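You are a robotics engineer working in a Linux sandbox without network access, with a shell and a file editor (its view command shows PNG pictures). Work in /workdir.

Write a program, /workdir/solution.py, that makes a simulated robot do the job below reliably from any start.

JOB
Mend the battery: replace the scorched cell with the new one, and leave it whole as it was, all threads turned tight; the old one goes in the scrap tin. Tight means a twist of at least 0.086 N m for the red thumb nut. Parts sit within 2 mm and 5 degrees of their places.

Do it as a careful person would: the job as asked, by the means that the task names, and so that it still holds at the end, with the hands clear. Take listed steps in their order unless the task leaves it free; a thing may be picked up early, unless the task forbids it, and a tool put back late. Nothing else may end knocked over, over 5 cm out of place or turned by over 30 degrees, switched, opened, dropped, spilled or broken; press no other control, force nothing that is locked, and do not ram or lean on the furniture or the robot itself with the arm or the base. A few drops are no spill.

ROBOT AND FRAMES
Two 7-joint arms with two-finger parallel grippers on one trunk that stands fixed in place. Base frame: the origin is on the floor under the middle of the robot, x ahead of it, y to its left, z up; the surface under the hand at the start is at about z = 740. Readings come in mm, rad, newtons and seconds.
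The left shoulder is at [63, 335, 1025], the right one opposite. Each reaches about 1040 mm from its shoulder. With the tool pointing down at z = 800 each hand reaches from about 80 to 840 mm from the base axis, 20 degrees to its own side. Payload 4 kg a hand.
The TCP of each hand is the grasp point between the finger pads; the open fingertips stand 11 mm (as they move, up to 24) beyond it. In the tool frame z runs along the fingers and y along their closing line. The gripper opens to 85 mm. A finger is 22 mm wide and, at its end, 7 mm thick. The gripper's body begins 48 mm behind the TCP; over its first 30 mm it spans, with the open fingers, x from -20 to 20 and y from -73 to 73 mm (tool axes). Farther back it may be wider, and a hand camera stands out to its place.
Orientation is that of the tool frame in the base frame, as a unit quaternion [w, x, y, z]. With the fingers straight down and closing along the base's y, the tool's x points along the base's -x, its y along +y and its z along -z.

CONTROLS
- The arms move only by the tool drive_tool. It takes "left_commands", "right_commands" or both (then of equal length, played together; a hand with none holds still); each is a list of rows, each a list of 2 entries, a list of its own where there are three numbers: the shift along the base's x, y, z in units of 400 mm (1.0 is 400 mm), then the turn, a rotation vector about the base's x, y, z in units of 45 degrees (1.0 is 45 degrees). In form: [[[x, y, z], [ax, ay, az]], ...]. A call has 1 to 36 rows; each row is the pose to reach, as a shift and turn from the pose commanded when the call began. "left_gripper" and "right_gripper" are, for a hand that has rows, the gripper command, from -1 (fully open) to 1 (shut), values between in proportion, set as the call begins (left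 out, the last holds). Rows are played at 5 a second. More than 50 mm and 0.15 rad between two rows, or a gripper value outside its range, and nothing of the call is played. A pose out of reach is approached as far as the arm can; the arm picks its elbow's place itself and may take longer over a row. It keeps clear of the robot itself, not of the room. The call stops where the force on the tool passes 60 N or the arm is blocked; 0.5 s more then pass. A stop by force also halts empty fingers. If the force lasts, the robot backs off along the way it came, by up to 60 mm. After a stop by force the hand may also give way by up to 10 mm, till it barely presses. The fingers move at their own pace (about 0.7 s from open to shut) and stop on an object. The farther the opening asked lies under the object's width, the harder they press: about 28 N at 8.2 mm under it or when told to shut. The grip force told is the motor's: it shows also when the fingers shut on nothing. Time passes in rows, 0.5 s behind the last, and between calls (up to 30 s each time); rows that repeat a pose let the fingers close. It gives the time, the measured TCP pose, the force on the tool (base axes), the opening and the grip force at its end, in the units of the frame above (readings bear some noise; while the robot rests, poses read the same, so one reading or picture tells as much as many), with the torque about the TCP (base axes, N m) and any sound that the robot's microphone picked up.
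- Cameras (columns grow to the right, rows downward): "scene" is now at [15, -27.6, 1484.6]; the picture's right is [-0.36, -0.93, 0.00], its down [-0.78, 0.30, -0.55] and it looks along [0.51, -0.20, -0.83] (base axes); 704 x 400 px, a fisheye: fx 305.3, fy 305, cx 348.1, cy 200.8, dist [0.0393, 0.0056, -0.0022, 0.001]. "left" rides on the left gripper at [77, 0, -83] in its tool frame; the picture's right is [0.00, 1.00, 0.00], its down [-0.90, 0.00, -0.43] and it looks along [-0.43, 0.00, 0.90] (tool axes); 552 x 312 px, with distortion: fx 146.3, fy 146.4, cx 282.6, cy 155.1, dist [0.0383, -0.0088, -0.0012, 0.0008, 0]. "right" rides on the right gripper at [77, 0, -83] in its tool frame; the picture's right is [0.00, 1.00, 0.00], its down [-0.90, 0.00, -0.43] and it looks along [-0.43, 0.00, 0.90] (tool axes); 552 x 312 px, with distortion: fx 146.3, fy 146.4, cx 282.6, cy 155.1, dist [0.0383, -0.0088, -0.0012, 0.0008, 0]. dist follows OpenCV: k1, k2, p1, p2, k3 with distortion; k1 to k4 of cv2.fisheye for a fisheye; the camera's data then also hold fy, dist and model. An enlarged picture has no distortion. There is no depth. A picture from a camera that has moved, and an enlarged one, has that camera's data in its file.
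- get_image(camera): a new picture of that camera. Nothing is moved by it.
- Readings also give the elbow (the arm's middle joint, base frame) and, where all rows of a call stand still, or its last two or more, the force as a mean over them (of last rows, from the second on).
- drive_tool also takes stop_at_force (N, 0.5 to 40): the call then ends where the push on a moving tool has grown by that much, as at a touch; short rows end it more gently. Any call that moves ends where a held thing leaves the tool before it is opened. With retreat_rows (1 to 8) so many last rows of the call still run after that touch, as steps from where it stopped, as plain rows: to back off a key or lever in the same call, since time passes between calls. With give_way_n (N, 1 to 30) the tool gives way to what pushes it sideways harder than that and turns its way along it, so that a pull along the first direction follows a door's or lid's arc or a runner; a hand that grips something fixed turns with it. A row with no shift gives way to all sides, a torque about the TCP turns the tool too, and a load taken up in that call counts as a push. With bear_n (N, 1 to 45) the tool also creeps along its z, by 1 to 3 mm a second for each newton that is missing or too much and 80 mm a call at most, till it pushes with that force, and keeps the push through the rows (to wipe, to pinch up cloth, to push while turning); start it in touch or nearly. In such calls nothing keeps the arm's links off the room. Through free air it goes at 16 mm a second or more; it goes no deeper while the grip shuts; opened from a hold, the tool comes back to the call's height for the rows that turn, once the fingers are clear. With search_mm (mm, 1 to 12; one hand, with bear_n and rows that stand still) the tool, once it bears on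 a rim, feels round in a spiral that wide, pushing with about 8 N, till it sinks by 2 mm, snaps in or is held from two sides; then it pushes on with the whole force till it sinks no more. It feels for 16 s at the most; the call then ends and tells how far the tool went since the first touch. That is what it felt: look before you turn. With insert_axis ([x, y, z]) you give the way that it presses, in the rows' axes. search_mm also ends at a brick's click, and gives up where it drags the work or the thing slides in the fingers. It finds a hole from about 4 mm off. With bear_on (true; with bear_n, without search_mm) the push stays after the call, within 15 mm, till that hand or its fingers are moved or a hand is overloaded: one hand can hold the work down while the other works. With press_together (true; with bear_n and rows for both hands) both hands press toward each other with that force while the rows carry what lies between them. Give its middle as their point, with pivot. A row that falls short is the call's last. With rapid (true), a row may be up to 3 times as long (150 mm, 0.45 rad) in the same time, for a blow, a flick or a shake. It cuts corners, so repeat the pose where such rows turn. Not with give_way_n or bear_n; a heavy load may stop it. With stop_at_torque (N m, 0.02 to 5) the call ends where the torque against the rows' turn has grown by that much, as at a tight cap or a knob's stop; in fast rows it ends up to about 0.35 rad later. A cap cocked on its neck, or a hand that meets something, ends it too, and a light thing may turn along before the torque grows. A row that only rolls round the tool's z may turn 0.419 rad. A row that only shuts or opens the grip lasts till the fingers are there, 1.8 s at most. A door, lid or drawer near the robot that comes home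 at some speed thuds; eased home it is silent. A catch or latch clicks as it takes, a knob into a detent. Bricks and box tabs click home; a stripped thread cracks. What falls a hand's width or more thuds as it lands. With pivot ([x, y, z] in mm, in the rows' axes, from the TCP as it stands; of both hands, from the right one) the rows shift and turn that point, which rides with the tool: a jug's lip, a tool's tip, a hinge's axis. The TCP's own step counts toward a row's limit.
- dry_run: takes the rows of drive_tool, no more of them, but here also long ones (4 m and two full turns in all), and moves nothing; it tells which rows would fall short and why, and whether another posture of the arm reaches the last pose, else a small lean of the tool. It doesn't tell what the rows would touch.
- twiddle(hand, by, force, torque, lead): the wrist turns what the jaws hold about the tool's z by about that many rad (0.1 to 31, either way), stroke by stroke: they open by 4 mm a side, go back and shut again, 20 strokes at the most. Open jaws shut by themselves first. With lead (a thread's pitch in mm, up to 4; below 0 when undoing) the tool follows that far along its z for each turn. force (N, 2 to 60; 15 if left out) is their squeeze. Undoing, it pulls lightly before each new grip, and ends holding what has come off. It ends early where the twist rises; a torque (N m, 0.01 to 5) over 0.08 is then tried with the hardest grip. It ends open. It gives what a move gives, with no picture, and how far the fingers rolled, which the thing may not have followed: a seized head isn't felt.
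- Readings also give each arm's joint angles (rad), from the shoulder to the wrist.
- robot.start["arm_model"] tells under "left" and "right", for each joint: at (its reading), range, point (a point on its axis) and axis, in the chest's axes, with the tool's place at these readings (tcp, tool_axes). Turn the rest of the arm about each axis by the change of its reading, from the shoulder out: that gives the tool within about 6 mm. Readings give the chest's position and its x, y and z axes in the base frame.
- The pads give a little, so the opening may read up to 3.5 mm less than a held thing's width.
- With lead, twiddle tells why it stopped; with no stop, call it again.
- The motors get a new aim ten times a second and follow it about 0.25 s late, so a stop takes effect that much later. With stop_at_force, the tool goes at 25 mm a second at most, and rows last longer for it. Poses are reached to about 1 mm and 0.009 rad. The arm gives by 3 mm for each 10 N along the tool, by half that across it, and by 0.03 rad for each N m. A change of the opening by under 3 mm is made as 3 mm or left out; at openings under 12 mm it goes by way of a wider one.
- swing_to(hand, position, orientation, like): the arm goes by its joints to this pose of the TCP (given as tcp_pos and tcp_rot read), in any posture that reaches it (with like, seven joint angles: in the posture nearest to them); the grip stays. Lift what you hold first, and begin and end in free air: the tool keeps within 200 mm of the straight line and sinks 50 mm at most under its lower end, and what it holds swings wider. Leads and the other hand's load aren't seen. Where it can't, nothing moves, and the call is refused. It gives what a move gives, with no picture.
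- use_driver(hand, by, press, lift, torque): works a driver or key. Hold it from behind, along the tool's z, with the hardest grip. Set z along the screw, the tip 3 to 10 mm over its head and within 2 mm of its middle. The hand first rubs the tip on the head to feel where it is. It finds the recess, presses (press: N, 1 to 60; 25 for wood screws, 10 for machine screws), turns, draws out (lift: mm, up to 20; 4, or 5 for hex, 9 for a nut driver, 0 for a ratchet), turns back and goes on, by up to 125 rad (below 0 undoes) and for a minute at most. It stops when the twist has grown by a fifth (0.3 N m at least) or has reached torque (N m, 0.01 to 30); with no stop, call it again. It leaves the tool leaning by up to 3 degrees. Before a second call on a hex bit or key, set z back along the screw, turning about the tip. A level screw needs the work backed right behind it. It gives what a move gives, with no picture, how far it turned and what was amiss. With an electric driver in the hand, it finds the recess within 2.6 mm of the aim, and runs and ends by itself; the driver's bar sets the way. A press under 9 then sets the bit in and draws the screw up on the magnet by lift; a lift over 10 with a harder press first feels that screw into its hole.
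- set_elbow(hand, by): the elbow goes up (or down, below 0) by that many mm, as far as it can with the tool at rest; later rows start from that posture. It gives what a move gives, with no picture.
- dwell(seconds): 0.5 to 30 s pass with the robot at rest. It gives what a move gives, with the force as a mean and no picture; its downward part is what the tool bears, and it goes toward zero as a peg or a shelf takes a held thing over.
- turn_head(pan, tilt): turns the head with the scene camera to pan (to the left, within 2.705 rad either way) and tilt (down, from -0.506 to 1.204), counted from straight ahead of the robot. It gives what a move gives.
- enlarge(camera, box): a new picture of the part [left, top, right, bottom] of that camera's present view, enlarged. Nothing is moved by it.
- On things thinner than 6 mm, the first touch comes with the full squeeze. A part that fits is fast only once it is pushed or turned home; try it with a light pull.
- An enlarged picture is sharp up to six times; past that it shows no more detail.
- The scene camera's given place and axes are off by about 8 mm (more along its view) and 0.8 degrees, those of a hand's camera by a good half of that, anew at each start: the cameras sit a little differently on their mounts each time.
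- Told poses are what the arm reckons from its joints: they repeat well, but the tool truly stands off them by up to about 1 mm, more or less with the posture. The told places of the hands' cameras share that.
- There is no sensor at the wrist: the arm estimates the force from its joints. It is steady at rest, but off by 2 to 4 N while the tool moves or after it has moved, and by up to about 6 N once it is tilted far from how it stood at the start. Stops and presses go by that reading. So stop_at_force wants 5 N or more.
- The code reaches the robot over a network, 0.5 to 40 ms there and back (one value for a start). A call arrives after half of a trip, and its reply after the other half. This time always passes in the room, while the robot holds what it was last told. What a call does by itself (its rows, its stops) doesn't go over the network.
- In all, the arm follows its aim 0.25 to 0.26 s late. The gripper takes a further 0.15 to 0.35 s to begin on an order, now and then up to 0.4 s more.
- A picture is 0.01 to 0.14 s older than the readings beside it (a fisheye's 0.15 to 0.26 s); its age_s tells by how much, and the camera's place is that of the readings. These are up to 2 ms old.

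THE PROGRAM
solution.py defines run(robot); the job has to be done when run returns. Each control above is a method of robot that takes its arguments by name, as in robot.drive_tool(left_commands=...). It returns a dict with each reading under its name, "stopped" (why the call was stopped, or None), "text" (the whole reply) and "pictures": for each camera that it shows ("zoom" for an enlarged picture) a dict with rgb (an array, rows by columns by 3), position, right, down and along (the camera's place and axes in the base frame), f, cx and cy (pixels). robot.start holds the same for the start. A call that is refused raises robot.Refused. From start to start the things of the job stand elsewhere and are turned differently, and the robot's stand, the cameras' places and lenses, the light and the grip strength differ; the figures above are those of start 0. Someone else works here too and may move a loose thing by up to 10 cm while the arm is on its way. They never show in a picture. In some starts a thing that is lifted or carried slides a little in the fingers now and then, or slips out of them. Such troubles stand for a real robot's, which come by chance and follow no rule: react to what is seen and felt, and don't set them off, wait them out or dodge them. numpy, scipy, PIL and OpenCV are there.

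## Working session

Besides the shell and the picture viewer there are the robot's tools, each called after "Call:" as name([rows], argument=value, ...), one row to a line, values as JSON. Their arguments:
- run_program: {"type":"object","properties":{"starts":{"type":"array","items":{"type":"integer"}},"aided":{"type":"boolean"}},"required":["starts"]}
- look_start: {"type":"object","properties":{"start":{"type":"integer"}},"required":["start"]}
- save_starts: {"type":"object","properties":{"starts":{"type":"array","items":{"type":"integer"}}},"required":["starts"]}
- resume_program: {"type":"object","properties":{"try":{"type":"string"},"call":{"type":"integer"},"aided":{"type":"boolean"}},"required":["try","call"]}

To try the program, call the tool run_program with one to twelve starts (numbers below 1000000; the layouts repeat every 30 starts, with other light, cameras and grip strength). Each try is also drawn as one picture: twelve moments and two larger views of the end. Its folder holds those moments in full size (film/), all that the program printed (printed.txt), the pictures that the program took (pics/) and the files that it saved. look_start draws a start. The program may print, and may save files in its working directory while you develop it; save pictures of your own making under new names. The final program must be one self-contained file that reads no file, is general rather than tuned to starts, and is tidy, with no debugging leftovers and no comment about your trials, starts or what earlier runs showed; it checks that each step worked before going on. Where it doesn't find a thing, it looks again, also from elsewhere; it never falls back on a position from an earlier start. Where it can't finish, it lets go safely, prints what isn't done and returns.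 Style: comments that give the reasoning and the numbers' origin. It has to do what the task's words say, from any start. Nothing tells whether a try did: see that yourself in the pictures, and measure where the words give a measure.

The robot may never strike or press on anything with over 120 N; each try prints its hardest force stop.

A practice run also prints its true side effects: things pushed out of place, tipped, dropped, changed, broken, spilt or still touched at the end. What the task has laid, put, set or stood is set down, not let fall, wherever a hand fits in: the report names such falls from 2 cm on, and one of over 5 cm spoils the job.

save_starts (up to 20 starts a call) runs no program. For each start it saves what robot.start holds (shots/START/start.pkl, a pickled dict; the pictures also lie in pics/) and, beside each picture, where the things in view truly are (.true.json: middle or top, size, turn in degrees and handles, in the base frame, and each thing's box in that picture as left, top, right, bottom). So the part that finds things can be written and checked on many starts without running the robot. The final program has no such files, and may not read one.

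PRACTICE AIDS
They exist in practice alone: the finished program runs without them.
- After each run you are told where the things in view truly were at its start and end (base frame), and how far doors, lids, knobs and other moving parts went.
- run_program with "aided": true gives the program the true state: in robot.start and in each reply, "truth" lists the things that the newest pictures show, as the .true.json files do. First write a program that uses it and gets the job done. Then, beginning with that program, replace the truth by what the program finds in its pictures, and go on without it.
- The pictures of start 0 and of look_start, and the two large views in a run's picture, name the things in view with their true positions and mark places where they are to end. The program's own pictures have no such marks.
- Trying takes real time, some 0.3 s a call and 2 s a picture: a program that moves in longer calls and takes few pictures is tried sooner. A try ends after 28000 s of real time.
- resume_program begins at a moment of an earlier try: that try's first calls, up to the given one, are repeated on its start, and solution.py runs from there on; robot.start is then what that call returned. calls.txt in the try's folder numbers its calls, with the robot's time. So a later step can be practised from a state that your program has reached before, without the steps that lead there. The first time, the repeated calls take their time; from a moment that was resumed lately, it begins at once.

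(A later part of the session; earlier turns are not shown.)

View /workdir/v/a.png

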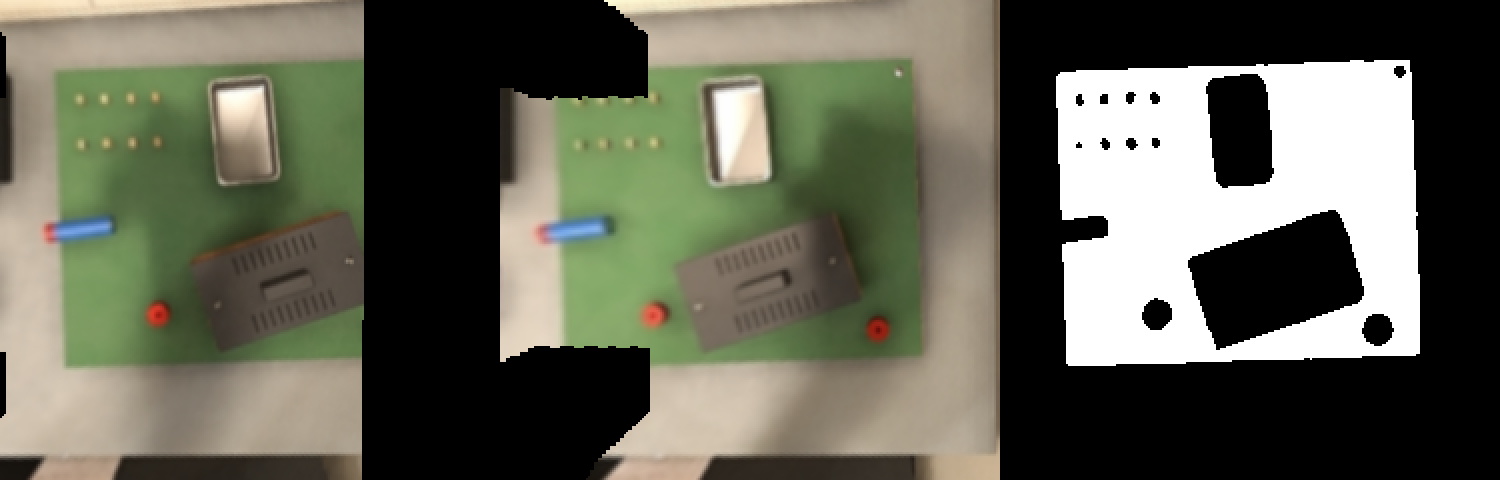

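```bash
cd /workdir && wc -l src/*.py dev/*.py && cat src/a_head.py src/b_see.py
```

```text
  128 src/a_head.py
  214 src/b_see.py
  146 src/c_map.py
  136 src/d_arm.py
  242 src/e_job.py
  363 src/f_steps.py
    1 dev/am.py
   12 dev/build.py
    5 dev/ed.py
   23 dev/kin.py
   11 dev/lay.py
   31 dev/m.py
   11 dev/mont.py
   14 dev/pre.py
   55 dev/rep.py
   29 dev/slides.py
   21 dev/t1.py
   24 dev/t2.py
   11 dev/t3.py
   14 dev/t4.py
    4 dev/t5.py
   26 dev/t6.py
    9 dev/t7.py
   26 dev/topview.py
   24 dev/vt.py
   89 dev/wrap.py
   87 dev/xlib.py
 1756 total
"""Mend the battery: open the case, swap the scorched cell for the new one, close it tight.

The right hand does the work and its camera does all the seeing; the left hand holds the case
down while the old cell is pulled out. Lengths are in mm, angles in degrees unless said otherwise.
"""
from functools import partial

import cv2
import numpy as np
from scipy.optimize import least_squares
from scipy.spatial.transform import Rotation

# Heights in the base frame, from the bench and the sizes of the parts.
TABLE_Z = 740.0
BOARD_Z = 750.0                 # the green kit board is 10 thick
PEG_Z = BOARD_Z + 6             # the wooden pegs on it
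FEEDER_Z = TABLE_Z + 76         # the dark label feeder left of the board
CELL_Z = BOARD_Z + 15           # axis of a cell in its slot
BAR_Z = BOARD_Z + 25            # underside of the clamp bar on its posts
RIM_Z = BOARD_Z + 33            # rim of the case, underside of the lid
LID_TOP_Z = RIM_Z + 4
STUD_Z = BOARD_Z + 44           # tips of the two threaded studs
SAFE_Z = FEEDER_Z + 40          # TCP height at which fingers and any held part pass over everything

STUDS = (-62.0, 62.0)           # along the case, from its middle
SLOTS = (-36.0, 0.0, 36.0)
PITCH = 0.8                     # M5 thread
ATTEMPTS = 5                    # at each step
UP = np.array([0.0, 0.0, 1.0])


class Trouble(Exception):
    """A step did not work and could not be put right."""


# ---------------------------------------------------------------- geometry

def turned(vector):
    """Rotation matrix of a rotation vector in rad."""
    return Rotation.from_rotvec(vector).as_matrix()


def about(axis, degrees):
    return turned(np.radians(degrees) * np.asarray(axis, float))


def wrap(degrees, period=360):
    return (degrees + period / 2) % period - period / 2


class Pose:
    """A place and a set of axes (the columns), of a part or of the tool."""

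    def __init__(self, at, axes):
        self.at = np.array(at, float)
        self.axes = np.array(axes, float)

    @staticmethod
    def flat(x, y, z, yaw):
        return Pose([x, y, z], about(UP, yaw))

    def __call__(self, points):
        return np.asarray(points, float) @ self.axes.T + self.at

    def __mul__(self, other):
        return Pose(self(other.at), self.axes @ other.axes)

    def inverse(self):
        return Pose(-self.at @ self.axes, self.axes.T)

    def shifted(self, by):
        return Pose(self.at + by, self.axes)

    def raised(self, by):
        return self.shifted(by * UP)

    @property
    def yaw(self):
        """Heading of the y axis less 90 degrees: the tool and a flat part both read plainly."""
        return np.degrees(np.arctan2(-self.axes[0, 1], self.axes[1, 1]))

    @property
    def tilt(self):
        return np.degrees(np.arccos(min(1.0, abs(self.axes[2, 2]))))


HALF_TURN = Pose.flat(0, 0, 0, 180)


def apart(one, other):
    """Distance between two poses, seen from above."""
    return np.linalg.norm((one.at - other.at)[:2])


def hand_down(x, y, z, yaw):
    """Tool pointing straight down. At yaw 0 the camera is on the robot's side, at 90 on the right."""
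    return Pose([x, y, z], about(UP, yaw) @ np.diag([-1.0, 1.0, -1.0]))


def box(xs, ys, zs):
    return np.array([[x, y, z] for x in xs for y in ys for z in zs], float)


def prism(length, width, height, corner=0.0):
    """Points that span an upright body with rounded corners, its foot's middle at the origin."""
    angle = np.radians(np.arange(7.5, 360, 15))
    round_ = np.stack([np.cos(angle), np.sin(angle)], 1)
    ring = np.unique(np.sign(round_) * [length / 2 - corner, width / 2 - corner] + corner * round_, axis=0)
    return np.array([[x, y, z] for x, y in ring for z in (0.0, height)])


def tip_reach(opening):
    """How far the fingertips stand beyond the TCP: 11 when open, 24 when shut (links 57 long)."""
    return np.sqrt(57.15 ** 2 - (opening / 2 - 5) ** 2) - 32.1


def finger_blocks(opening, margin=0.0):
    """Convex blocks (tool frame) that cover each finger: its pad, then the links up to the body."""
    inner, tip, m = opening / 2, tip_reach(opening), margin
    blocks = []
    for side in (-1, 1):
        pad = box((-11 - m, 11 + m), (inner - m, inner + 7 + m), (tip + m, tip - 38))
        links = np.vstack([box((-11 - m, 11 + m), (inner - m, inner + 8 + m), (tip - 16,)),
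                           box((-16 - m, 16 + m), (inner - m, inner + 26 + m), (tip - 46,)),
                           box((-20 - m, 20 + m), (inner - m, 66 + opening / 12 + m), (-52,))])
        blocks += [pad * [1, side, 1], links * [1, side, 1]]
    return blocks


# ---------------------------------------------------------------- seeing

def colours(rgb):
    """Colour classes of pixels. Differences are taken per unit of brightness, so shade does not
    matter; each bound lies between what the parts and their surroundings give in any light."""
    r, g, b = rgb[..., 0], rgb[..., 1], rgb[..., 2]
    total = r + g + b + 30
    green = g - np.maximum(r, b) > 0.015 * total
    blue = (b - r > 0.05 * total) & (g > r) & ~green
    warm = r - g > 0.14 * total
    red = (r - g > 0.25 * total) & (g - b < 0.22 * (r - b))
    grey = ~(green | blue | warm)
    return dict(green=green, blue=blue, warm=warm, red=red, grey=grey, cell=blue | red,
                white=grey & (total > 330), burnt=warm | (grey & (total < 230)))


class Part:
    """A part: the convex body that the camera sees, its colour class, and whether it is lighter
    (shade 1) or darker (-1) than other things of that class. `grip` is the height of the TCP over
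    its origin, `width` its width between the fingers, `room` the rectangles it needs to be parked."""

    def __init__(self, name, points, colour, shade=0, top=0.0, foot=0.0, grip=0.0, width=0.0, room=()):
        self.name, self.points, self.colour, self.shade = name, points, colour, shade
        self.top, self.foot, self.grip, self.width, self.room = top, foot, grip, width, room
        self.size = np.ptp(points, axis=0)
        self.middle = (points.max(0) + points.min(0)) / 2

    def hand(self, pose):
        """The tool's pose for the usual grip: x along the part's x, fingers closing along its y."""
        return pose * Pose([0, 0, self.grip], np.diag([1.0, -1.0, -1.0]))


# Origins lie in the middle of the underside; a cell's is its centre, with x toward the red + end.
# The grip heights keep the fingertips (24.3 beyond the TCP) 1.5 to 3.7 over what the part rests on.
ROD = prism(18.4, 18.4, 65, 9.2)[:, [2, 0, 1]] - [32.5, 0, 0]
KNURL = prism(21.7, 21.7, 7.8, 10.85) + [0, 0, 4]       # the nut's disc stands on a 4 high collar
SHANK = np.vstack([prism(3.2, 3.2, 0, 1.6),             # what shines of a stud: its flat tip (the origin)
                   prism(5.1, 5.1, 3.8, 2.55) - [0, 0, 7.3]])       # and the thread down to the lid
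BOARD = Part("board", prism(300, 360, 0), "green")
CASE = Part("case", prism(150, 84, 33), "warm", top=44)
STUD = Part("stud", SHANK, "grey", shade=1)
TIN = Part("scrap tin", prism(100, 60, 22, 8), "grey", top=22)
LID = Part("lid", prism(150, 84, 4), "grey", shade=-1, top=28, grip=32, width=14, room=[(150, 84)])
BAR = Part("clamp bar", prism(138, 14, 8), "white", shade=1, top=8, grip=26, width=14, room=[(138, 14), (24, 42)])
NUTS = [Part(name, KNURL, "warm", top=12, grip=25.8, width=21.5, room=[(30, 48)])
        for name in ("left nut", "right nut")]
NEW_CELL, OLD_CELL = CELLS = [Part(name, ROD, colour, top=9, foot=-9, grip=19, width=18.3, room=[(95, 42)])
                              for name, colour in (("new cell", "cell"), ("scorched cell", "burnt"))]


class View:
    """An undistorted picture of the hand camera, with the tool's pose at the time."""

    def __init__(self, picture, tool, opening, mount):
        self.rgb = cv2.GaussianBlur(picture["rgb"].astype(np.float32), (0, 0), 0.8)
        self.told = Pose(picture["position"], np.array([picture[k] for k in ("right", "down", "along")]).T)
        self.f, self.centre = picture["f"], np.array([picture["cx"], picture["cy"]])
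        self.tool, self.opening = tool, opening
        self.hiding = []            # point sets of bodies that stand in front, such as a held part
        self.remount(mount)

    def remount(self, mount):
        """Correct the camera's told pose by its error on the mount (shift and turn, tool axes)."""
        axes = self.tool.axes
        self.camera = Pose(self.told.at + axes @ mount[:3], turned(axes @ mount[3:]) @ self.told.axes)

    def project(self, points):
        seen = (points - self.camera.at) @ self.camera.axes
        return seen[..., :2] / np.maximum(seen[..., 2:], 1.0) * self.f + self.centre

    def depth(self, points):
        return (points - self.camera.at) @ self.camera.axes[:, 2]

    def open_part(self, margin):
        """Mask of the pixels that neither the gripper nor a held part covers."""
        mask = np.ones(self.rgb.shape[:2], np.float32)
        body = box((-40, 20 + margin), (-75, 75), (-70, -46 + margin))
        for block in [self.tool(b) for b in finger_blocks(self.opening, margin) + [body]] + self.hiding:
            cv2.fillConvexPoly(mask, cv2.convexHull(self.project(block).round().astype(np.int32)), 0)
        return mask

    def sample(self, image, pixels):
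        pixels = pixels.astype(np.float32)
        return cv2.remap(image, pixels[..., 0], pixels[..., 1], cv2.INTER_LINEAR, borderValue=0)

    def along_top(self, cell, start, end):
        """Colours on a strip along the top of a cell, between two places on its axis."""
        strip = box(np.linspace(start, end, 12), (-4, -2, 0, 2, 4), (8,))
        return self.sample(self.rgb, self.project(cell(strip))[None])[0]

    def red_end_first(self, cell):
        """The cell's pose, turned so that x points to its red cap, the last 10 of the + end."""
        back, front = (self.along_top(cell, end - 3, end + 3) for end in (-27.5, 27.5))
        redness = [np.median((rgb[:, 0] - rgb[:, 1]) / (rgb.sum(1) + 30)) for rgb in (back, front)]
        return cell if redness[1] > redness[0] else cell * HALF_TURN


def outline(view, points):
    """Points on the outline of a convex body, about 120 in all, with their outward directions."""
    pixels = view.project(points)
    order = cv2.convexHull(pixels.astype(np.float32), returnPoints=False)[:, 0]
    ahead = np.roll(order, -1)
    sides = pixels[ahead] - pixels[order]
    lengths = np.linalg.norm(sides, axis=1)
    ends = np.cumsum(lengths)
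    way = (np.arange(120) + 0.5) / 120 * ends[-1]
    side = np.searchsorted(ends, way)
    back = ((ends[side] - way) / lengths[side])[:, None]
    on_body = points[ahead[side]] * (1 - back) + points[order[side]] * back
    normals = sides[side][:, ::-1] * [1, -1] / lengths[side][:, None]
    normals *= np.sign(np.sum(normals * (view.project(on_body) - pixels.mean(0)), axis=1))[:, None]
    return on_body, normals


def find_edges(view, part, pose, span, margin):
    """Look across the part's expected outline, `span` to either side, for the steepest step from
    its colour to another. Gives the outline points that have one (part frame), their outward
    directions, the pixels found, and how many outline points were in plain view."""
    points, normals = outline(view, pose(part.points))
    pixels = view.project(points)
    half = int(np.clip(span * view.f / np.median(view.depth(points)), 2, 60)) + 3
    steps = np.arange(-half, half + 1)
    lines = pixels[:, None] + steps[None, :, None] * normals[:, None]
    rgb = view.sample(view.rgb, lines)
    free = view.sample(view.open_part(margin), lines) > 0.99
    inside = colours(rgb)[part.colour]
    light = np.log(rgb.sum(2) + 30)
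    leaves = inside[:, :-4] & (~inside[:, 4:] | (part.shade * (light[:, :-4] - light[:, 4:]) > 0.3))
    slope = np.linalg.norm(rgb[:, 2:] - rgb[:, :-2], axis=2)[:, 1:-1]
    plain = free[:, :-4] & free[:, 4:]
    peak = (slope >= np.roll(slope, 1, 1)) & (slope >= np.roll(slope, -1, 1))
    score = (slope * (peak & plain & leaves))[:, 1:-1]
    best = score.argmax(1) + 1
    row = np.arange(len(points))
    left, top, right = slope[row, best - 1], slope[row, best], slope[row, best + 1]
    offset = steps[best + 2] + (left - right) / np.minimum(2 * (left - 2 * top + right), -1e-6)
    visible = plain[:, half - 2]
    found = visible & (score.max(1) > 6)        # grain alone gives steps of 2 to 4 grey levels
    return (pose.inverse()(points[found]), normals[found],
            (pixels + offset[:, None] * normals)[found], visible.sum())


def misfit(view, pose, edges):
    """Distances in mm between the posed outline and the edges found."""
    local, normals, pixels, _ = edges
    points = pose(local)
    return np.sum((view.project(points) - pixels) * normals, axis=1) * view.depth(points) / view.f


def nudged(pose, step):
    return pose * Pose(step[:3], turned(np.radians(step[3:])))


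# How far a pose may stray from its first guess: along and about the part's x, y, z (0: not at all).
FLAT = (30, 30, 0, 0, 0, 30)
ROUND = (30, 30, 0, 0, 0, 0)
LYING = (30, 30, 10, 0, 10, 30)
GRIPPED = (10, 1, 10, 0, 10, 1)     # flat pads leave it free to slide and swing between them


def agreement(part, pose, views):
    """The share of the part's visible outline that lies on an edge in the views."""
    edges = [find_edges(v, part, pose, 1.2, 1.5) for v in views]
    hits = sum(np.sum(np.abs(misfit(v, pose, e)) < 0.4 + 0.7 * v.depth(pose.at) / v.f)
               for v, e in zip(views, edges))
    return hits / max(sum(e[3] for e in edges), 30 * len(views))


def fit(part, guess, views, slack, span):
    """Move a pose until the part's outline lies on the edges in the views, looking for them first
    within `span` and then ever closer. Gives the pose and its agreement."""
    slack = np.array(slack, float)
    free = slack > 0
    step = np.zeros(6)
    for width in [span, span] + [w for w in (5.0, 2.5, 1.2) if w < span] + [1.2]:
        edges = [find_edges(v, part, nudged(guess, step), width, 1.5) for v in views]

        def residuals(values):
            step[free] = values
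            pose = nudged(guess, step)
            # The guess weighs as much as one edge point that is good to 0.5 mm.
            return np.concatenate([misfit(v, pose, e) for v, e in zip(views, edges)]
                                  + [0.5 * values / slack[free]])

        step[free] = least_squares(residuals, step[free], loss="cauchy", f_scale=width / 4, max_nfev=12).x
    pose = nudged(guess, step)
    return pose, agreement(part, pose, views)


def fit_mount(views, lid):
    """The camera's error on its mount, from views of the closed case taken with the hand turned
    and raised: only the true mount lets one lid and its two nuts explain them all."""
    def bodies(values):
        pose = nudged(lid, [values[6], values[7], 0, 0, 0, values[8]])
        return [(LID, pose)] + [(NUTS[i], pose * Pose.flat(*values[9 + 2 * i:11 + 2 * i] + [stud, 0], 4, 0))
                                for i, stud in enumerate(STUDS)]

    def residuals(values):
        mount = np.r_[values[:3], np.radians(values[3:6])]
        out = [values * 0.5 / ([5] * 3 + [0.5] * 3 + [30] * 3 + [1] * 4)]
        for view, found in zip(views, edges):
            view.remount(mount)
            out += [misfit(view, pose, e) * (1 if part is LID else 0.5)
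                    for (part, pose), e in zip(bodies(values), found)]
        return np.concatenate(out)

    values = np.zeros(13)
    for width in (14.0, 9.0, 5.0, 2.5, 1.2):
        edges = [[find_edges(v, part, pose, width, 1 + width / 2) for part, pose in bodies(values)] for v in views]
        values = least_squares(residuals, values, loss="cauchy", f_scale=width / 4, max_nfev=15).x
        errors = np.abs(residuals(values)[13:])
    return np.r_[values[:3], np.radians(values[3:6])], bodies(values)[0][1], np.median(errors)
```

```bash
cd /workdir && cat src/c_map.py src/d_arm.py
```

```text
# ---------------------------------------------------------------- the bench from above

CELL_MM = 2.0       # grid of the maps; it spans all that the right hand reaches on its side
GRID = np.stack(np.meshgrid(np.arange(160, 820, CELL_MM), np.arange(-820, -140, CELL_MM), indexing="ij"), -1)


def from_above(views, z):
    """Colours on GRID at height z, each from the view that looks down on it most steeply,
    and the mask of what was seen at all."""
    points = np.dstack([GRID, np.full(GRID.shape[:2], z)])
    rgb = np.zeros(points.shape, np.float32)
    nearest = np.full(GRID.shape[:2], np.inf)
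    for view in views:
        pixels = view.project(points)
        away = np.linalg.norm(GRID - view.camera.at[:2], axis=2)
        take = (view.sample(view.open_part(5), pixels) > 0.99) & (away < nearest)
        rgb[take], nearest[take] = view.sample(view.rgb, pixels)[take], away[take]
    return rgb, np.isfinite(nearest)


def greenness(rgb):
    return (rgb[..., 1] - np.maximum(rgb[..., 0], rgb[..., 2])) / (rgb.sum(-1) + 30)


def outside_by(points, pose, size):
    """Distance of points (x, y) from a rectangle of that size round the pose; 0 inside."""
    local = (points - pose.at[:2]) @ about(UP, pose.yaw)[:2, :2]
    return np.linalg.norm(np.maximum(np.abs(local) - np.asarray(size[:2]) / 2, 0), axis=-1)


def stamp(size, yaw, reach):
    """The same distance on a small grid, for use as a filter kernel."""
    steps = CELL_MM * np.arange(-int(reach / CELL_MM), int(reach / CELL_MM) + 1)
    return outside_by(np.stack(np.meshgrid(steps, steps, indexing="ij"), -1), Pose.flat(0, 0, 0, yaw), size)


def hand_points(opening):
    """Points all over the fingers, the gripper's body and what is mounted on it (tool frame)."""
    blocks = finger_blocks(opening) + [box((-45, 45), (-45, 45), (-78, -200)),      # body
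                                       box((-75, 104), (-22, 22), (-62, -115)),     # camera and its opposite
                                       box((0, 90), (-47, 47), (-130, -200))]       # wrist housing
    share = np.linspace(0, 1, 9)[:, None, None, None]
    return np.vstack([(b[:, None] * share + b[None] * (1 - share)).reshape(-1, 3) for b in blocks])


def headroom(heights, tool, opening):
    """How far the hand's lowest point stands over the height map; below 0 it would hit."""
    points = tool(hand_points(opening))
    index = np.round((points[:, :2] - GRID[0, 0]) / CELL_MM).astype(int)
    index = np.clip(index, 0, np.array(heights.shape) - 1)
    return np.min(points[:, 2] - heights[index[:, 0], index[:, 1]])


class Bench:
    """What a survey shows: the green board, its bare patches, and where a part may be."""

    def __init__(self, views):
        self.views = views
        rgb, seen = from_above(views, BOARD_Z)
        green = colours(rgb)["green"] & seen
        _, labels, stats, _ = cv2.connectedComponentsWithStats(green.astype(np.uint8))
        green = np.isin(labels, 1 + np.flatnonzero(stats[1:, cv2.CC_STAT_AREA] > 600))
        if green.sum() * CELL_MM ** 2 < 0.3 * np.prod(BOARD.size[:2]):
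            raise Trouble("the green board is not in view")
        (x, y), _, yaw = cv2.minAreaRect(GRID[green].astype(np.float32))
        self.board, _ = fit(BOARD, Pose.flat(x, y, BOARD_Z, wrap(yaw, 90)), views, FLAT, 12)
        self.beyond = outside_by(GRID, self.board, BOARD.size)
        # A peg is only three pixels wide and leaves them greenish, so bare means plainly green.
        self.bare = np.zeros_like(green)
        for view in views:
            hue = greenness(from_above([view], BOARD_Z)[0])
            self.bare |= hue > 0.45 * np.median(greenness(rgb)[green])
        # The feeder begins at the dark face left of the board.
        rgb, seen = from_above(views, TABLE_Z)
        light = rgb.sum(2)
        table = np.median(light[seen & (self.beyond > 4) & (self.beyond < 30)])
        dark = seen & (self.past(GRID, 1, 1) > 6) & (light < 0.42 * table) & (GRID[..., 0] > x - 20)
        dark = cv2.morphologyEx(dark.astype(np.uint8), cv2.MORPH_OPEN, np.ones((9, 9)))
        self.feeder = np.maximum.accumulate(cv2.dilate(dark, np.ones((9, 3))), axis=1) > 0

    def past(self, points, axis, side):
        """How far points lie past one edge of the board: (0, 1) is the far one, (1, 1) the left."""
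        return side * (points[..., :2] - self.board.at[:2]) @ self.board.axes[:2, axis] - BOARD.size[axis] / 2

    def ground(self, pose):
        return BOARD_Z if outside_by(pose.at[:2], self.board, BOARD.size) == 0 else TABLE_Z

    def heights(self, things, lying=None):
        """Height map with the known things on it. The wall is at least 40 right of the board. The
        leaflet leans back by 36 degrees from a foot at least 40 behind the board, and behind any
        part that is there (`lying`: its points)."""
        foot = 40 if lying is None else max(40, self.past(lying, 0, 1).max() + 4)
        heights = TABLE_Z + np.maximum(self.past(GRID, 0, 1) - foot, 0) / np.tan(np.radians(36))
        heights[self.beyond < 1] = BOARD_Z
        heights[self.feeder] = np.maximum(heights[self.feeder], FEEDER_Z)
        heights[GRID[..., 1] < self.board(BOARD.points)[:, 1].min() - 40] = 2000
        for part, pose in things.items():
            under = outside_by(GRID, pose, part.size) < 2
            heights[under] = np.maximum(heights[under], pose.at[2] + part.top)
        return heights

    def search(self, part, z, taken):
        """Likely poses of a part whose origin is at height z, best first: its outline is to be
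        filled with its colour and a band round it free of it."""
        rgb, seen = from_above(self.views, z + part.middle[2])
        classes = colours(rgb)
        match = classes["red" if part in NUTS else part.colour].astype(float)
        if part in (LID, TIN, BAR):     # as grey as the table, so only the board tells anything
            match = np.where(classes["green"], 0.0, np.where(self.beyond > 0, 0.5, match if part is BAR else 1.0))
        match = np.where(seen, match, 0.3).astype(np.float32)
        yaws = [0] if part in NUTS else np.arange(-180, 0, 5)
        scores = []
        for yaw in yaws:
            away = stamp(part.size - 4, yaw, np.hypot(*part.size[:2]) / 2 + 14)
            body, band = away == 0, (away > 4) & (away < 12)
            scores.append(cv2.filter2D(match, -1, body / body.sum() - band / band.sum()))
        score, which = np.max(scores, 0), np.argmax(scores, 0)
        score[self.beyond > 110] = 0
        for other, pose in taken.items():
            score[outside_by(GRID, pose, other.size) < 4] = 0
        poses = []
        while score.max() > 0.25 and len(poses) < 3:
            spot = np.unravel_index(score.argmax(), score.shape)
            poses.append(Pose.flat(*GRID[spot], z, yaws[which[spot]]))
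            score[outside_by(GRID, poses[-1], part.size) < 8] = 0
        return poses

    def free_spots(self, part, things, near):
        """For each way round, the best bare place on the board for a part, with its score: how
        clear it is of the rest (up to 12), less a little for the way from `near`."""
        blurred = outside_by(GRID, self.board, BOARD.size - 12) > 0     # the edge is no obstacle
        room = CELL_MM * cv2.distanceTransform((self.bare | blurred).astype(np.uint8), cv2.DIST_L2, 5)
        inside = -np.max([self.past(GRID, axis, side) for axis in (0, 1) for side in (-1, 1)], 0)
        room = np.minimum(room, inside + (12 if part is LID else 0))    # the lid may overhang a little
        for other, pose in things.items():
            # The case creeps while its nuts are turned, and the fingers need room beside a cell.
            room = np.minimum(room, outside_by(GRID, pose, other.size) - {CASE: 12, NEW_CELL: 16}.get(other, 4))
        room = np.minimum(room, 12).astype(np.float32)
        spots = []
        for yaw in near.yaw + np.arange(-90, 90, 15):
            body = np.any([stamp(size, yaw, 88) == 0 for size in part.room], 0)
            score = cv2.erode(room, body.astype(np.uint8)) - 0.02 * np.linalg.norm(GRID - near.at[:2], axis=2)
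            spot = np.unravel_index(score.argmax(), score.shape)
            spots += [(score[spot], Pose.flat(*GRID[spot], BOARD_Z - part.foot, yaw + flip)) for flip in (0, 180)]
        return spots

# ---------------------------------------------------------------- moving and looking

def bearing(pose):
    """Heading of a place from the right shoulder."""
    return np.degrees(np.arctan2(pose.at[1] + 335, pose.at[0] - 60))


def wind(tool):
    """How far the right wrist is wound from the middle of its range (about 175 either way)."""
    return wrap(tool.yaw - bearing(tool) - 154)


def wound(pose, z, degrees):
    """The tool straight down over a place, with the wrist wound that far."""
    return hand_down(*pose.at[:2], z, bearing(pose) + 154 + degrees)


class Arm:
    """One arm: its latest readings, and moves to poses in the base frame."""

    def __init__(self, robot, side):
        self.robot, self.side = robot, side
        self.holds = None           # width of what is carried
        self.note(robot.start)

    def note(self, reply):
        def reading(name):
            return reply[self.side + "_" + name]

        self.pose = Pose(reading("tcp_pos"), Rotation.from_quat(np.roll(reading("tcp_rot"), -1)).as_matrix())
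        self.opening, self.joints, self.elbow = reading("grip_width"), reading("joint angles"), reading("elbow")
        self.stopped = reply.get("stopped") or ""
        if self.holds and self.opening < self.holds - 5:
            self.holds = None
            raise Trouble("it slipped out of the fingers")

    def call(self, control, **arguments):
        self.note(getattr(self.robot, control)(hand=self.side, **arguments))

    def play(self, rows, opening=None, **options):
        """Rows of (shift, rotation vector in rad). The last is repeated, for the arm to settle."""
        options[self.side + "_commands"] = [[(shift / 400).tolist(), (turn / (np.pi / 4)).tolist()]
                                            for shift, turn in rows + rows[-1:]]
        if opening is not None:
            options[self.side + "_gripper"] = float(np.clip(1 - 2 * opening / 85, -1, 1))
        self.note(self.robot.drive_tool(**options))

    def fingers(self, opening):
        self.holds = None
        self.play([(np.zeros(3), np.zeros(3))], opening)

    def roll(self, degrees, rise=0.0):
        """Turn about the vertical. Faster than 0.2 rad a row, the arm would swing its elbow."""
        shares = np.linspace(0, 1, int(abs(np.radians(degrees)) / 0.2) + 2)[1:]
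        self.play([(share * rise * UP, share * np.radians(degrees) * UP) for share in shares])

    def turn_to(self, goal):
        """The turn about the vertical that leads to a pose; the right wrist goes the way it can."""
        if self.side == "left":
            return wrap(goal.yaw - self.pose.yaw)
        joint = np.degrees(self.joints[6])
        now = joint + wrap(wind(self.pose) - joint)
        return wind(goal) - now + bearing(goal) - bearing(self.pose)

    def way(self, goal, stride=35.0):
        """Poses on the straight way to a goal, at most `stride` and 0.14 rad apart."""
        shift, turn = goal.at - self.pose.at, self.turn_to(goal)
        lean = Rotation.from_matrix(about(UP, -turn) @ goal.axes @ self.pose.axes.T).as_rotvec()
        count = int(max(np.linalg.norm(shift) / stride, (abs(np.radians(turn)) + np.linalg.norm(lean)) / 0.14)) + 1
        return [Pose(self.pose.at + share * shift, about(UP, share * turn) @ turned(share * lean) @ self.pose.axes)
                for share in np.linspace(0, 1, count + 1)[1:]]

    def move(self, goal, opening=None, stride=35.0, **options):
        """Go straight to a pose, in calls of 21 rows, which keeps each call's turn under a half."""
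        start, poses = self.pose, self.way(goal, stride)
        while poses:
            batch, poses = poses[:21], poses[21:]
            self.play([(pose.at - start.at, Rotation.from_matrix(pose.axes @ start.axes.T).as_rotvec())
                       for pose in batch], opening, **options)
            start = batch[-1]
            if self.stopped:
                return

    def swing(self, goal, like):
        """Go by the joints, which may change the arm's posture."""
        self.call("swing_to", position=goal.at.tolist(), like=list(like),
                  orientation=np.roll(Rotation.from_matrix(goal.axes).as_quat(), 1).tolist())

    def go(self, goal, opening=None):
        """A move through free air, which has to arrive."""
        for _ in range(2):
            self.move(goal, opening)
            if np.linalg.norm(goal.at - self.pose.at) < 5 and abs(wrap(goal.yaw - self.pose.yaw)) < 5:
                return
            if self.stopped:
                break
        raise Trouble(f"the {self.side} hand did not arrive: {self.stopped or 'out of reach'}")

    def feel(self, goal, stride=2.0, guard=9.0):
        """A slow move down that ends at a touch; True if nothing was in the way. The force is only
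        estimated, so a stop counts when the next try gets no farther."""
        for _ in range(6):
            before = self.pose.at
            self.move(goal, stride=stride, stop_at_force=guard)
            short = self.pose.at[2] - goal.at[2]
            if not self.stopped:
                if short > 2:       # the arm is soft and gave before the force was reached: unload it
                    self.move(self.pose.raised(short))
                return short <= 2
            if np.linalg.norm(self.pose.at - before) < 1:
                break
        return False


class Eye:
    """The right hand's camera."""

    def __init__(self, robot, arm):
        self.robot, self.arm = robot, arm
        self.mount = np.zeros(6)
        self.lens = View(robot.get_image(camera="right")["pictures"]["right"], arm.pose, arm.opening, self.mount)
        self.in_tool = arm.pose.inverse() * self.lens.told

    def look(self, points=None, margin=0.0):
        """An enlarged picture of some points and a margin round them, or of all there is to see."""
        size = np.array(self.lens.rgb.shape[1::-1])
        low, high = np.zeros(2), size
        if points is not None:
            self.lens.camera = self.arm.pose * self.in_tool
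            pixels = self.lens.project(points)
            pad = 6 + margin * self.lens.f / np.median(self.lens.depth(points))
            low = np.clip(pixels.min(0) - pad, 0, size - 52)        # 52 rows are enlarged six times
            high = np.clip(pixels.max(0) + pad, low + 52, size)
        picture = self.robot.enlarge(camera="right", box=[int(edge) for edge in (*low, *high)])["pictures"]["zoom"]
        return View(picture, self.arm.pose, self.arm.opening, self.mount)
```

```bash
cd /workdir && cat src/e_job.py
```

```text
# ---------------------------------------------------------------- handling parts

LEFT_REST = hand_down(375, 100, 1060, 0)        # clear of the right hand's camera and elbow


class Hands:
    """Finding, picking up and putting down the parts, and what is known of where they are."""

    def __init__(self, robot):
        self.right, self.left = Arm(robot, "right"), Arm(robot, "left")
        self.eye = Eye(robot, self.right)
        self.bench = None
        self.things = {}                    # poses of the case and of all that lies about
        self.fitted = {LID, BAR, OLD_CELL, *NUTS}       # what is in its place in the battery
        self.astray = set()                 # parts that have fallen somewhere
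        self.held = self.grasp = None       # the part in the right hand, and its pose in the tool frame
        self.close_views = []               # the pictures of the latest close look
        self.surveys = 0

    # ------------------------------------------------ getting about

    def rise(self):
        if self.right.pose.at[2] < SAFE_Z - 3:
            self.right.go(self.right.pose.raised(SAFE_Z - self.right.pose.at[2]))

    def travel(self, goal, opening=None):
        """To a pose at the safe height or above; by the board's middle if the wall is in the way."""
        arm = self.right
        goal = goal.raised(max(SAFE_Z - goal.at[2], 0))
        self.rise()
        if self.bench:
            heights = self.bench.heights({})
            if min(headroom(heights, pose, 40) for pose in arm.way(goal)) < 0:
                for axes in (arm.pose.axes, goal.axes):
                    arm.go(Pose([*self.bench.board.at[:2], goal.at[2]], axes))
        arm.go(goal, opening)
        self.mind_elbow()

    def mind_elbow(self):
        """Rolling the wrist tips the elbow sideways, where the wall is; at its highest it is over the arm."""
        across = about(UP, -bearing(self.right.pose)) @ np.subtract(self.right.elbow, [60, -335, 0])
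        if abs(across[1]) > 130:
            self.right.call("set_elbow", by=200)

    def clear_hand(self, tool, opening, things):
        """A pose of the tool turned about the vertical by as little as keeps the hand off everything."""
        heights = self.bench.heights(things)
        poses = [Pose(tool.at, about(UP, turn) @ tool.axes) for turn in sorted(range(-180, 180, 15), key=abs)]
        poses = [pose for pose in poses if abs(wind(pose)) < 150]
        return max(poses, key=lambda pose: min(headroom(heights, pose, opening), 0))

    def others(self, *parts):
        return {part: pose for part, pose in self.things.items() if part not in parts}

    # ------------------------------------------------ finding things

    def look(self, points=None, margin=0.0):
        view = self.eye.look(points, margin)
        if self.held:
            grown = (self.held.points - self.held.middle) * (1 + 6 / self.held.size) + self.held.middle
            view.hiding = [(self.right.pose * self.grasp)(grown)]
        return view

    def survey(self):
        """Two pictures of the whole bench, each time from slightly other places. With a part in the
        hand they are taken low, and from the sides, since the part hides what is under it."""
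        x, y = self.bench.board.at[:2] if self.bench else (470, -450)
        x += (0, -40, 40)[self.surveys % 3]
        self.surveys += 1
        views = []
        for shift in (150, 60, -40) if self.held else (100, -40):
            self.travel(hand_down(x, y + shift, 900 if self.held else 1020, 90), None if self.held else 85)
            views.append(self.look())
        self.bench = Bench(views)

    def viewpoint(self, part, pose):
        """From where a part is looked at: from over it, but from beside it when the lid is carried."""
        tool = part.hand(pose) if not self.held else Pose(pose.at, self.right.pose.axes)
        if self.held is LID:
            tool = LID.hand(pose).shifted(-110 * pose.axes[:, 1])
        return self.clear_hand(hand_down(*tool.at[:2], SAFE_Z, tool.yaw), 40, {})

    def inspect(self, part, guess):
        """A part's pose from close by, or None if it is not near the guess."""
        for _ in range(3):
            tool = self.viewpoint(part, guess)
            self.travel(tool, None if self.held else 85 if part in (LID, CASE) else 40)
            views = [self.look(guess(part.points), 15)]
            pose, quality = fit(part, guess, views, ROUND if part in NUTS else FLAT, 12)
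            if part in NUTS and part not in self.fitted and self.bench.ground(pose) != pose.at[2]:
                pose, quality = fit(part, pose.raised(self.bench.ground(pose) - pose.at[2]), views, ROUND, 12)
            if part in CELLS and quality > 0.15:
                # A cell may lie on pegs or off the board: a second picture from its side gives its height.
                inward = np.sign((self.bench.board.at - pose.at) @ pose.axes[:, 1]) * pose.axes[:, 1]
                self.travel(tool.shifted(70 * inward * [1, 1, 0]))
                views.append(self.look(pose(part.points), 20))
                pose, quality = fit(part, pose, views, LYING, 8)
                pose = views[0].red_end_first(pose)
            # The tin is as grey as the table, so where it nears the board's edge its outline is lost.
            if quality > (0.3 if part is TIN else 0.4) and apart(pose, guess) < 12:
                self.close_views = views
                return pose
            if quality < 0.25:
                return None
            guess = pose
        return None

    def find(self, part):
        """Look at a part where it was; if it is not there, search the bench. The closed case is
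        found by its lid."""
        seen, lift = (LID, RIM_Z - BOARD_Z) if part is CASE and LID in self.fitted else (part, 0)
        before = self.things.get(part)
        guesses = [before.raised(lift)] if before else self.bench.search(seen, BOARD_Z - part.foot + lift, self.things)
        for attempt in range(4):
            for guess in guesses:
                if before and part not in CELLS and abs(wrap(guess.yaw - before.yaw)) > 90:
                    guess = guess * HALF_TURN           # keep it the same way round
                pose = self.inspect(seen, guess)
                if pose:
                    self.things[part] = pose.raised(-lift)
                    return self.things[part]
            if attempt < 3:
                self.survey()
                guesses = self.bench.search(seen, BOARD_Z - part.foot + lift, {} if attempt else self.others(part))
        raise Trouble(f"the {part.name} was not found")

    def check_grasp(self):
        """See how the held part lies in the fingers; False if that is not plain. One picture hardly
        tells the depth of a small part, so a plain slide down the fingers is tried first."""
        part, guess = self.held, self.right.pose * self.grasp
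        view = self.eye.look(guess(part.points), 14)
        for slack, enough in (((3 * (part in (LID, BAR)), 1, 10, 0, 0, 0), 0.5), (GRIPPED, 0.6)):
            pose, quality = fit(part, guess, [view], slack, 8)
            if quality > enough:
                self.grasp = self.right.pose.inverse() * pose
                return True
        return False

    # ------------------------------------------------ picking up and putting down

    def grip(self, part, pose, width):
        self.right.fingers(0)
        if abs(self.right.opening - width) > 3:
            self.right.fingers(width + 8)
            raise Trouble(f"the fingers did not close on the {part.name}")
        self.right.holds = width
        self.held, self.grasp = part, self.right.pose.inverse() * pose
        self.grasp.at[1] = 0.0          # the fingers centre it

    def reach_down(self, tool, opening):
        self.travel(tool, opening)
        if not (self.right.feel(tool.raised(10), stride=10) and self.right.feel(tool)):
            if self.right.pose.at[2] > tool.at[2] + 3:
                raise Trouble("something is in the fingers' way")

    def pick(self, part, pose, tool=None, width=None):
        tool, width = tool or part.hand(pose), width or part.width
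        self.reach_down(tool, width + (8.5 if part in CELLS else 13))
        self.grip(part, pose, width)
        self.things.pop(part, None)
        self.fitted.discard(part)
        self.astray.discard(part)
        self.right.move(self.right.pose.raised(24), stride=2.5)     # slowly off studs and out of clips
        self.rise()

    def lower(self, goal, approach, guard=9.0):
        """Bring the held part down on a pose, till it bears; gives how much too high it then is.
        The last steps above `approach` are each aimed anew, which takes up the joints' play."""
        tool = goal * self.grasp.inverse()
        self.travel(tool)
        for height, stride in ((approach + 6, 10), (approach + 3, 2), (approach, 2)):
            if not self.right.feel(tool.raised(height), stride):
                break
        else:
            self.right.feel(tool.raised(-3 - 0.7 * guard), guard=guard)     # the arm gives 0.5 per N
        return self.right.pose.at[2] - tool.at[2]

    def let_go(self):
        self.right.fingers(self.right.opening + 8.5)
        self.held = self.grasp = None

    def parking(self, part, grasp=None):
        """A free place for a part, where the hand can put it down and take it again. Room is kept
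        for the lid and the bar while the nuts come off."""
        things, case = self.others(part), self.things[CASE]
        for other in (LID, BAR, part) if part in NUTS and LID in self.fitted else (part,):
            heights = self.bench.heights(things)

            def worth(spot):
                score, pose = spot
                tools = [other.hand(pose)] + ([pose * grasp.inverse()] if grasp and other is part else [])
                return (score - sum(0.01 * abs(wind(tool) + 50) + 50 * (abs(wind(tool)) > 140)
                                    - 5 * min(headroom(heights, tool, other.width + 13), 0) for tool in tools))

            things[other] = max(self.bench.free_spots(other, things, case), key=worth)[1]
        return things[part]

    def put_down(self, place):
        """Set the held part down. An early touch means that it has slid in the fingers, or else
        that something has come to lie there, and then another place is taken."""
        part = self.held
        for tries_left in (2, 1, 0):
            if self.lower(place, approach=6) > 3:
                self.check_grasp()
            pose = self.right.pose * self.grasp
            if pose.at[2] < place.at[2] + 3.5 or not tries_left:
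                break
            self.survey()
            place = self.parking(part, self.grasp)
        self.things[part] = Pose.flat(*pose.at[:2], place.at[2], pose.yaw)
        self.let_go()
        self.rise()

    def pick_cell(self, part, skip):
        """Pick up a loose cell by the grip that has most room: from the sides, at its middle if
        possible, or else by its ends. `skip` passes over grips that have failed."""
        pose = self.find(part)
        heights = self.bench.heights(self.others(part), pose(part.points))
        rgb, seen = from_above(self.close_views[:1], PEG_Z)
        pegs = seen & colours(rgb)["grey"] & (outside_by(GRID, self.bench.board, BOARD.size - 8) == 0)
        pegs &= outside_by(GRID, pose, part.size) > 0
        heights[pegs] = np.maximum(heights[pegs], PEG_Z)
        grips = []
        for turn, shift in [(turn, shift) for turn in (0, 180) for shift in (0, -6, 6, -14, 14, -22, 22)] + [(90, 0), (-90, 0)]:
            width = part.size[0] + 1 if abs(turn) == 90 else part.width
            tool = part.hand(pose * Pose.flat(shift, 0, tip_reach(width) - tip_reach(part.width), turn))
            # Up to 3 higher, the fingertips still reach 2 below the cell's axis.
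            lack = max(0.5 - min(headroom(heights, tool, opening) for opening in (width, width + 10)), 0)
            cost = min(lack, 3) + 10 * np.log1p(max(lack - 3, 0)) + 2 * (turn != 0) + 2 * (abs(shift) > 6)
            cost += 0.02 * abs(shift) + 20 * (abs(wind(tool)) > 160)
            grips.append((cost, len(grips), tool.raised(min(lack, 3)), width))
        self.pick(part, pose, *sorted(grips)[skip % 5][2:])

    def pick_up(self, part, skip=0):
        """Take a part from wherever it lies."""
        if part in CELLS:
            return self.pick_cell(part, skip)
        pose = self.find(part)
        if part in NUTS:
            pose = Pose.flat(*pose.at, self.clear_hand(part.hand(pose), part.width + 13, self.others(part)).yaw - 180)
        self.pick(part, pose)
```

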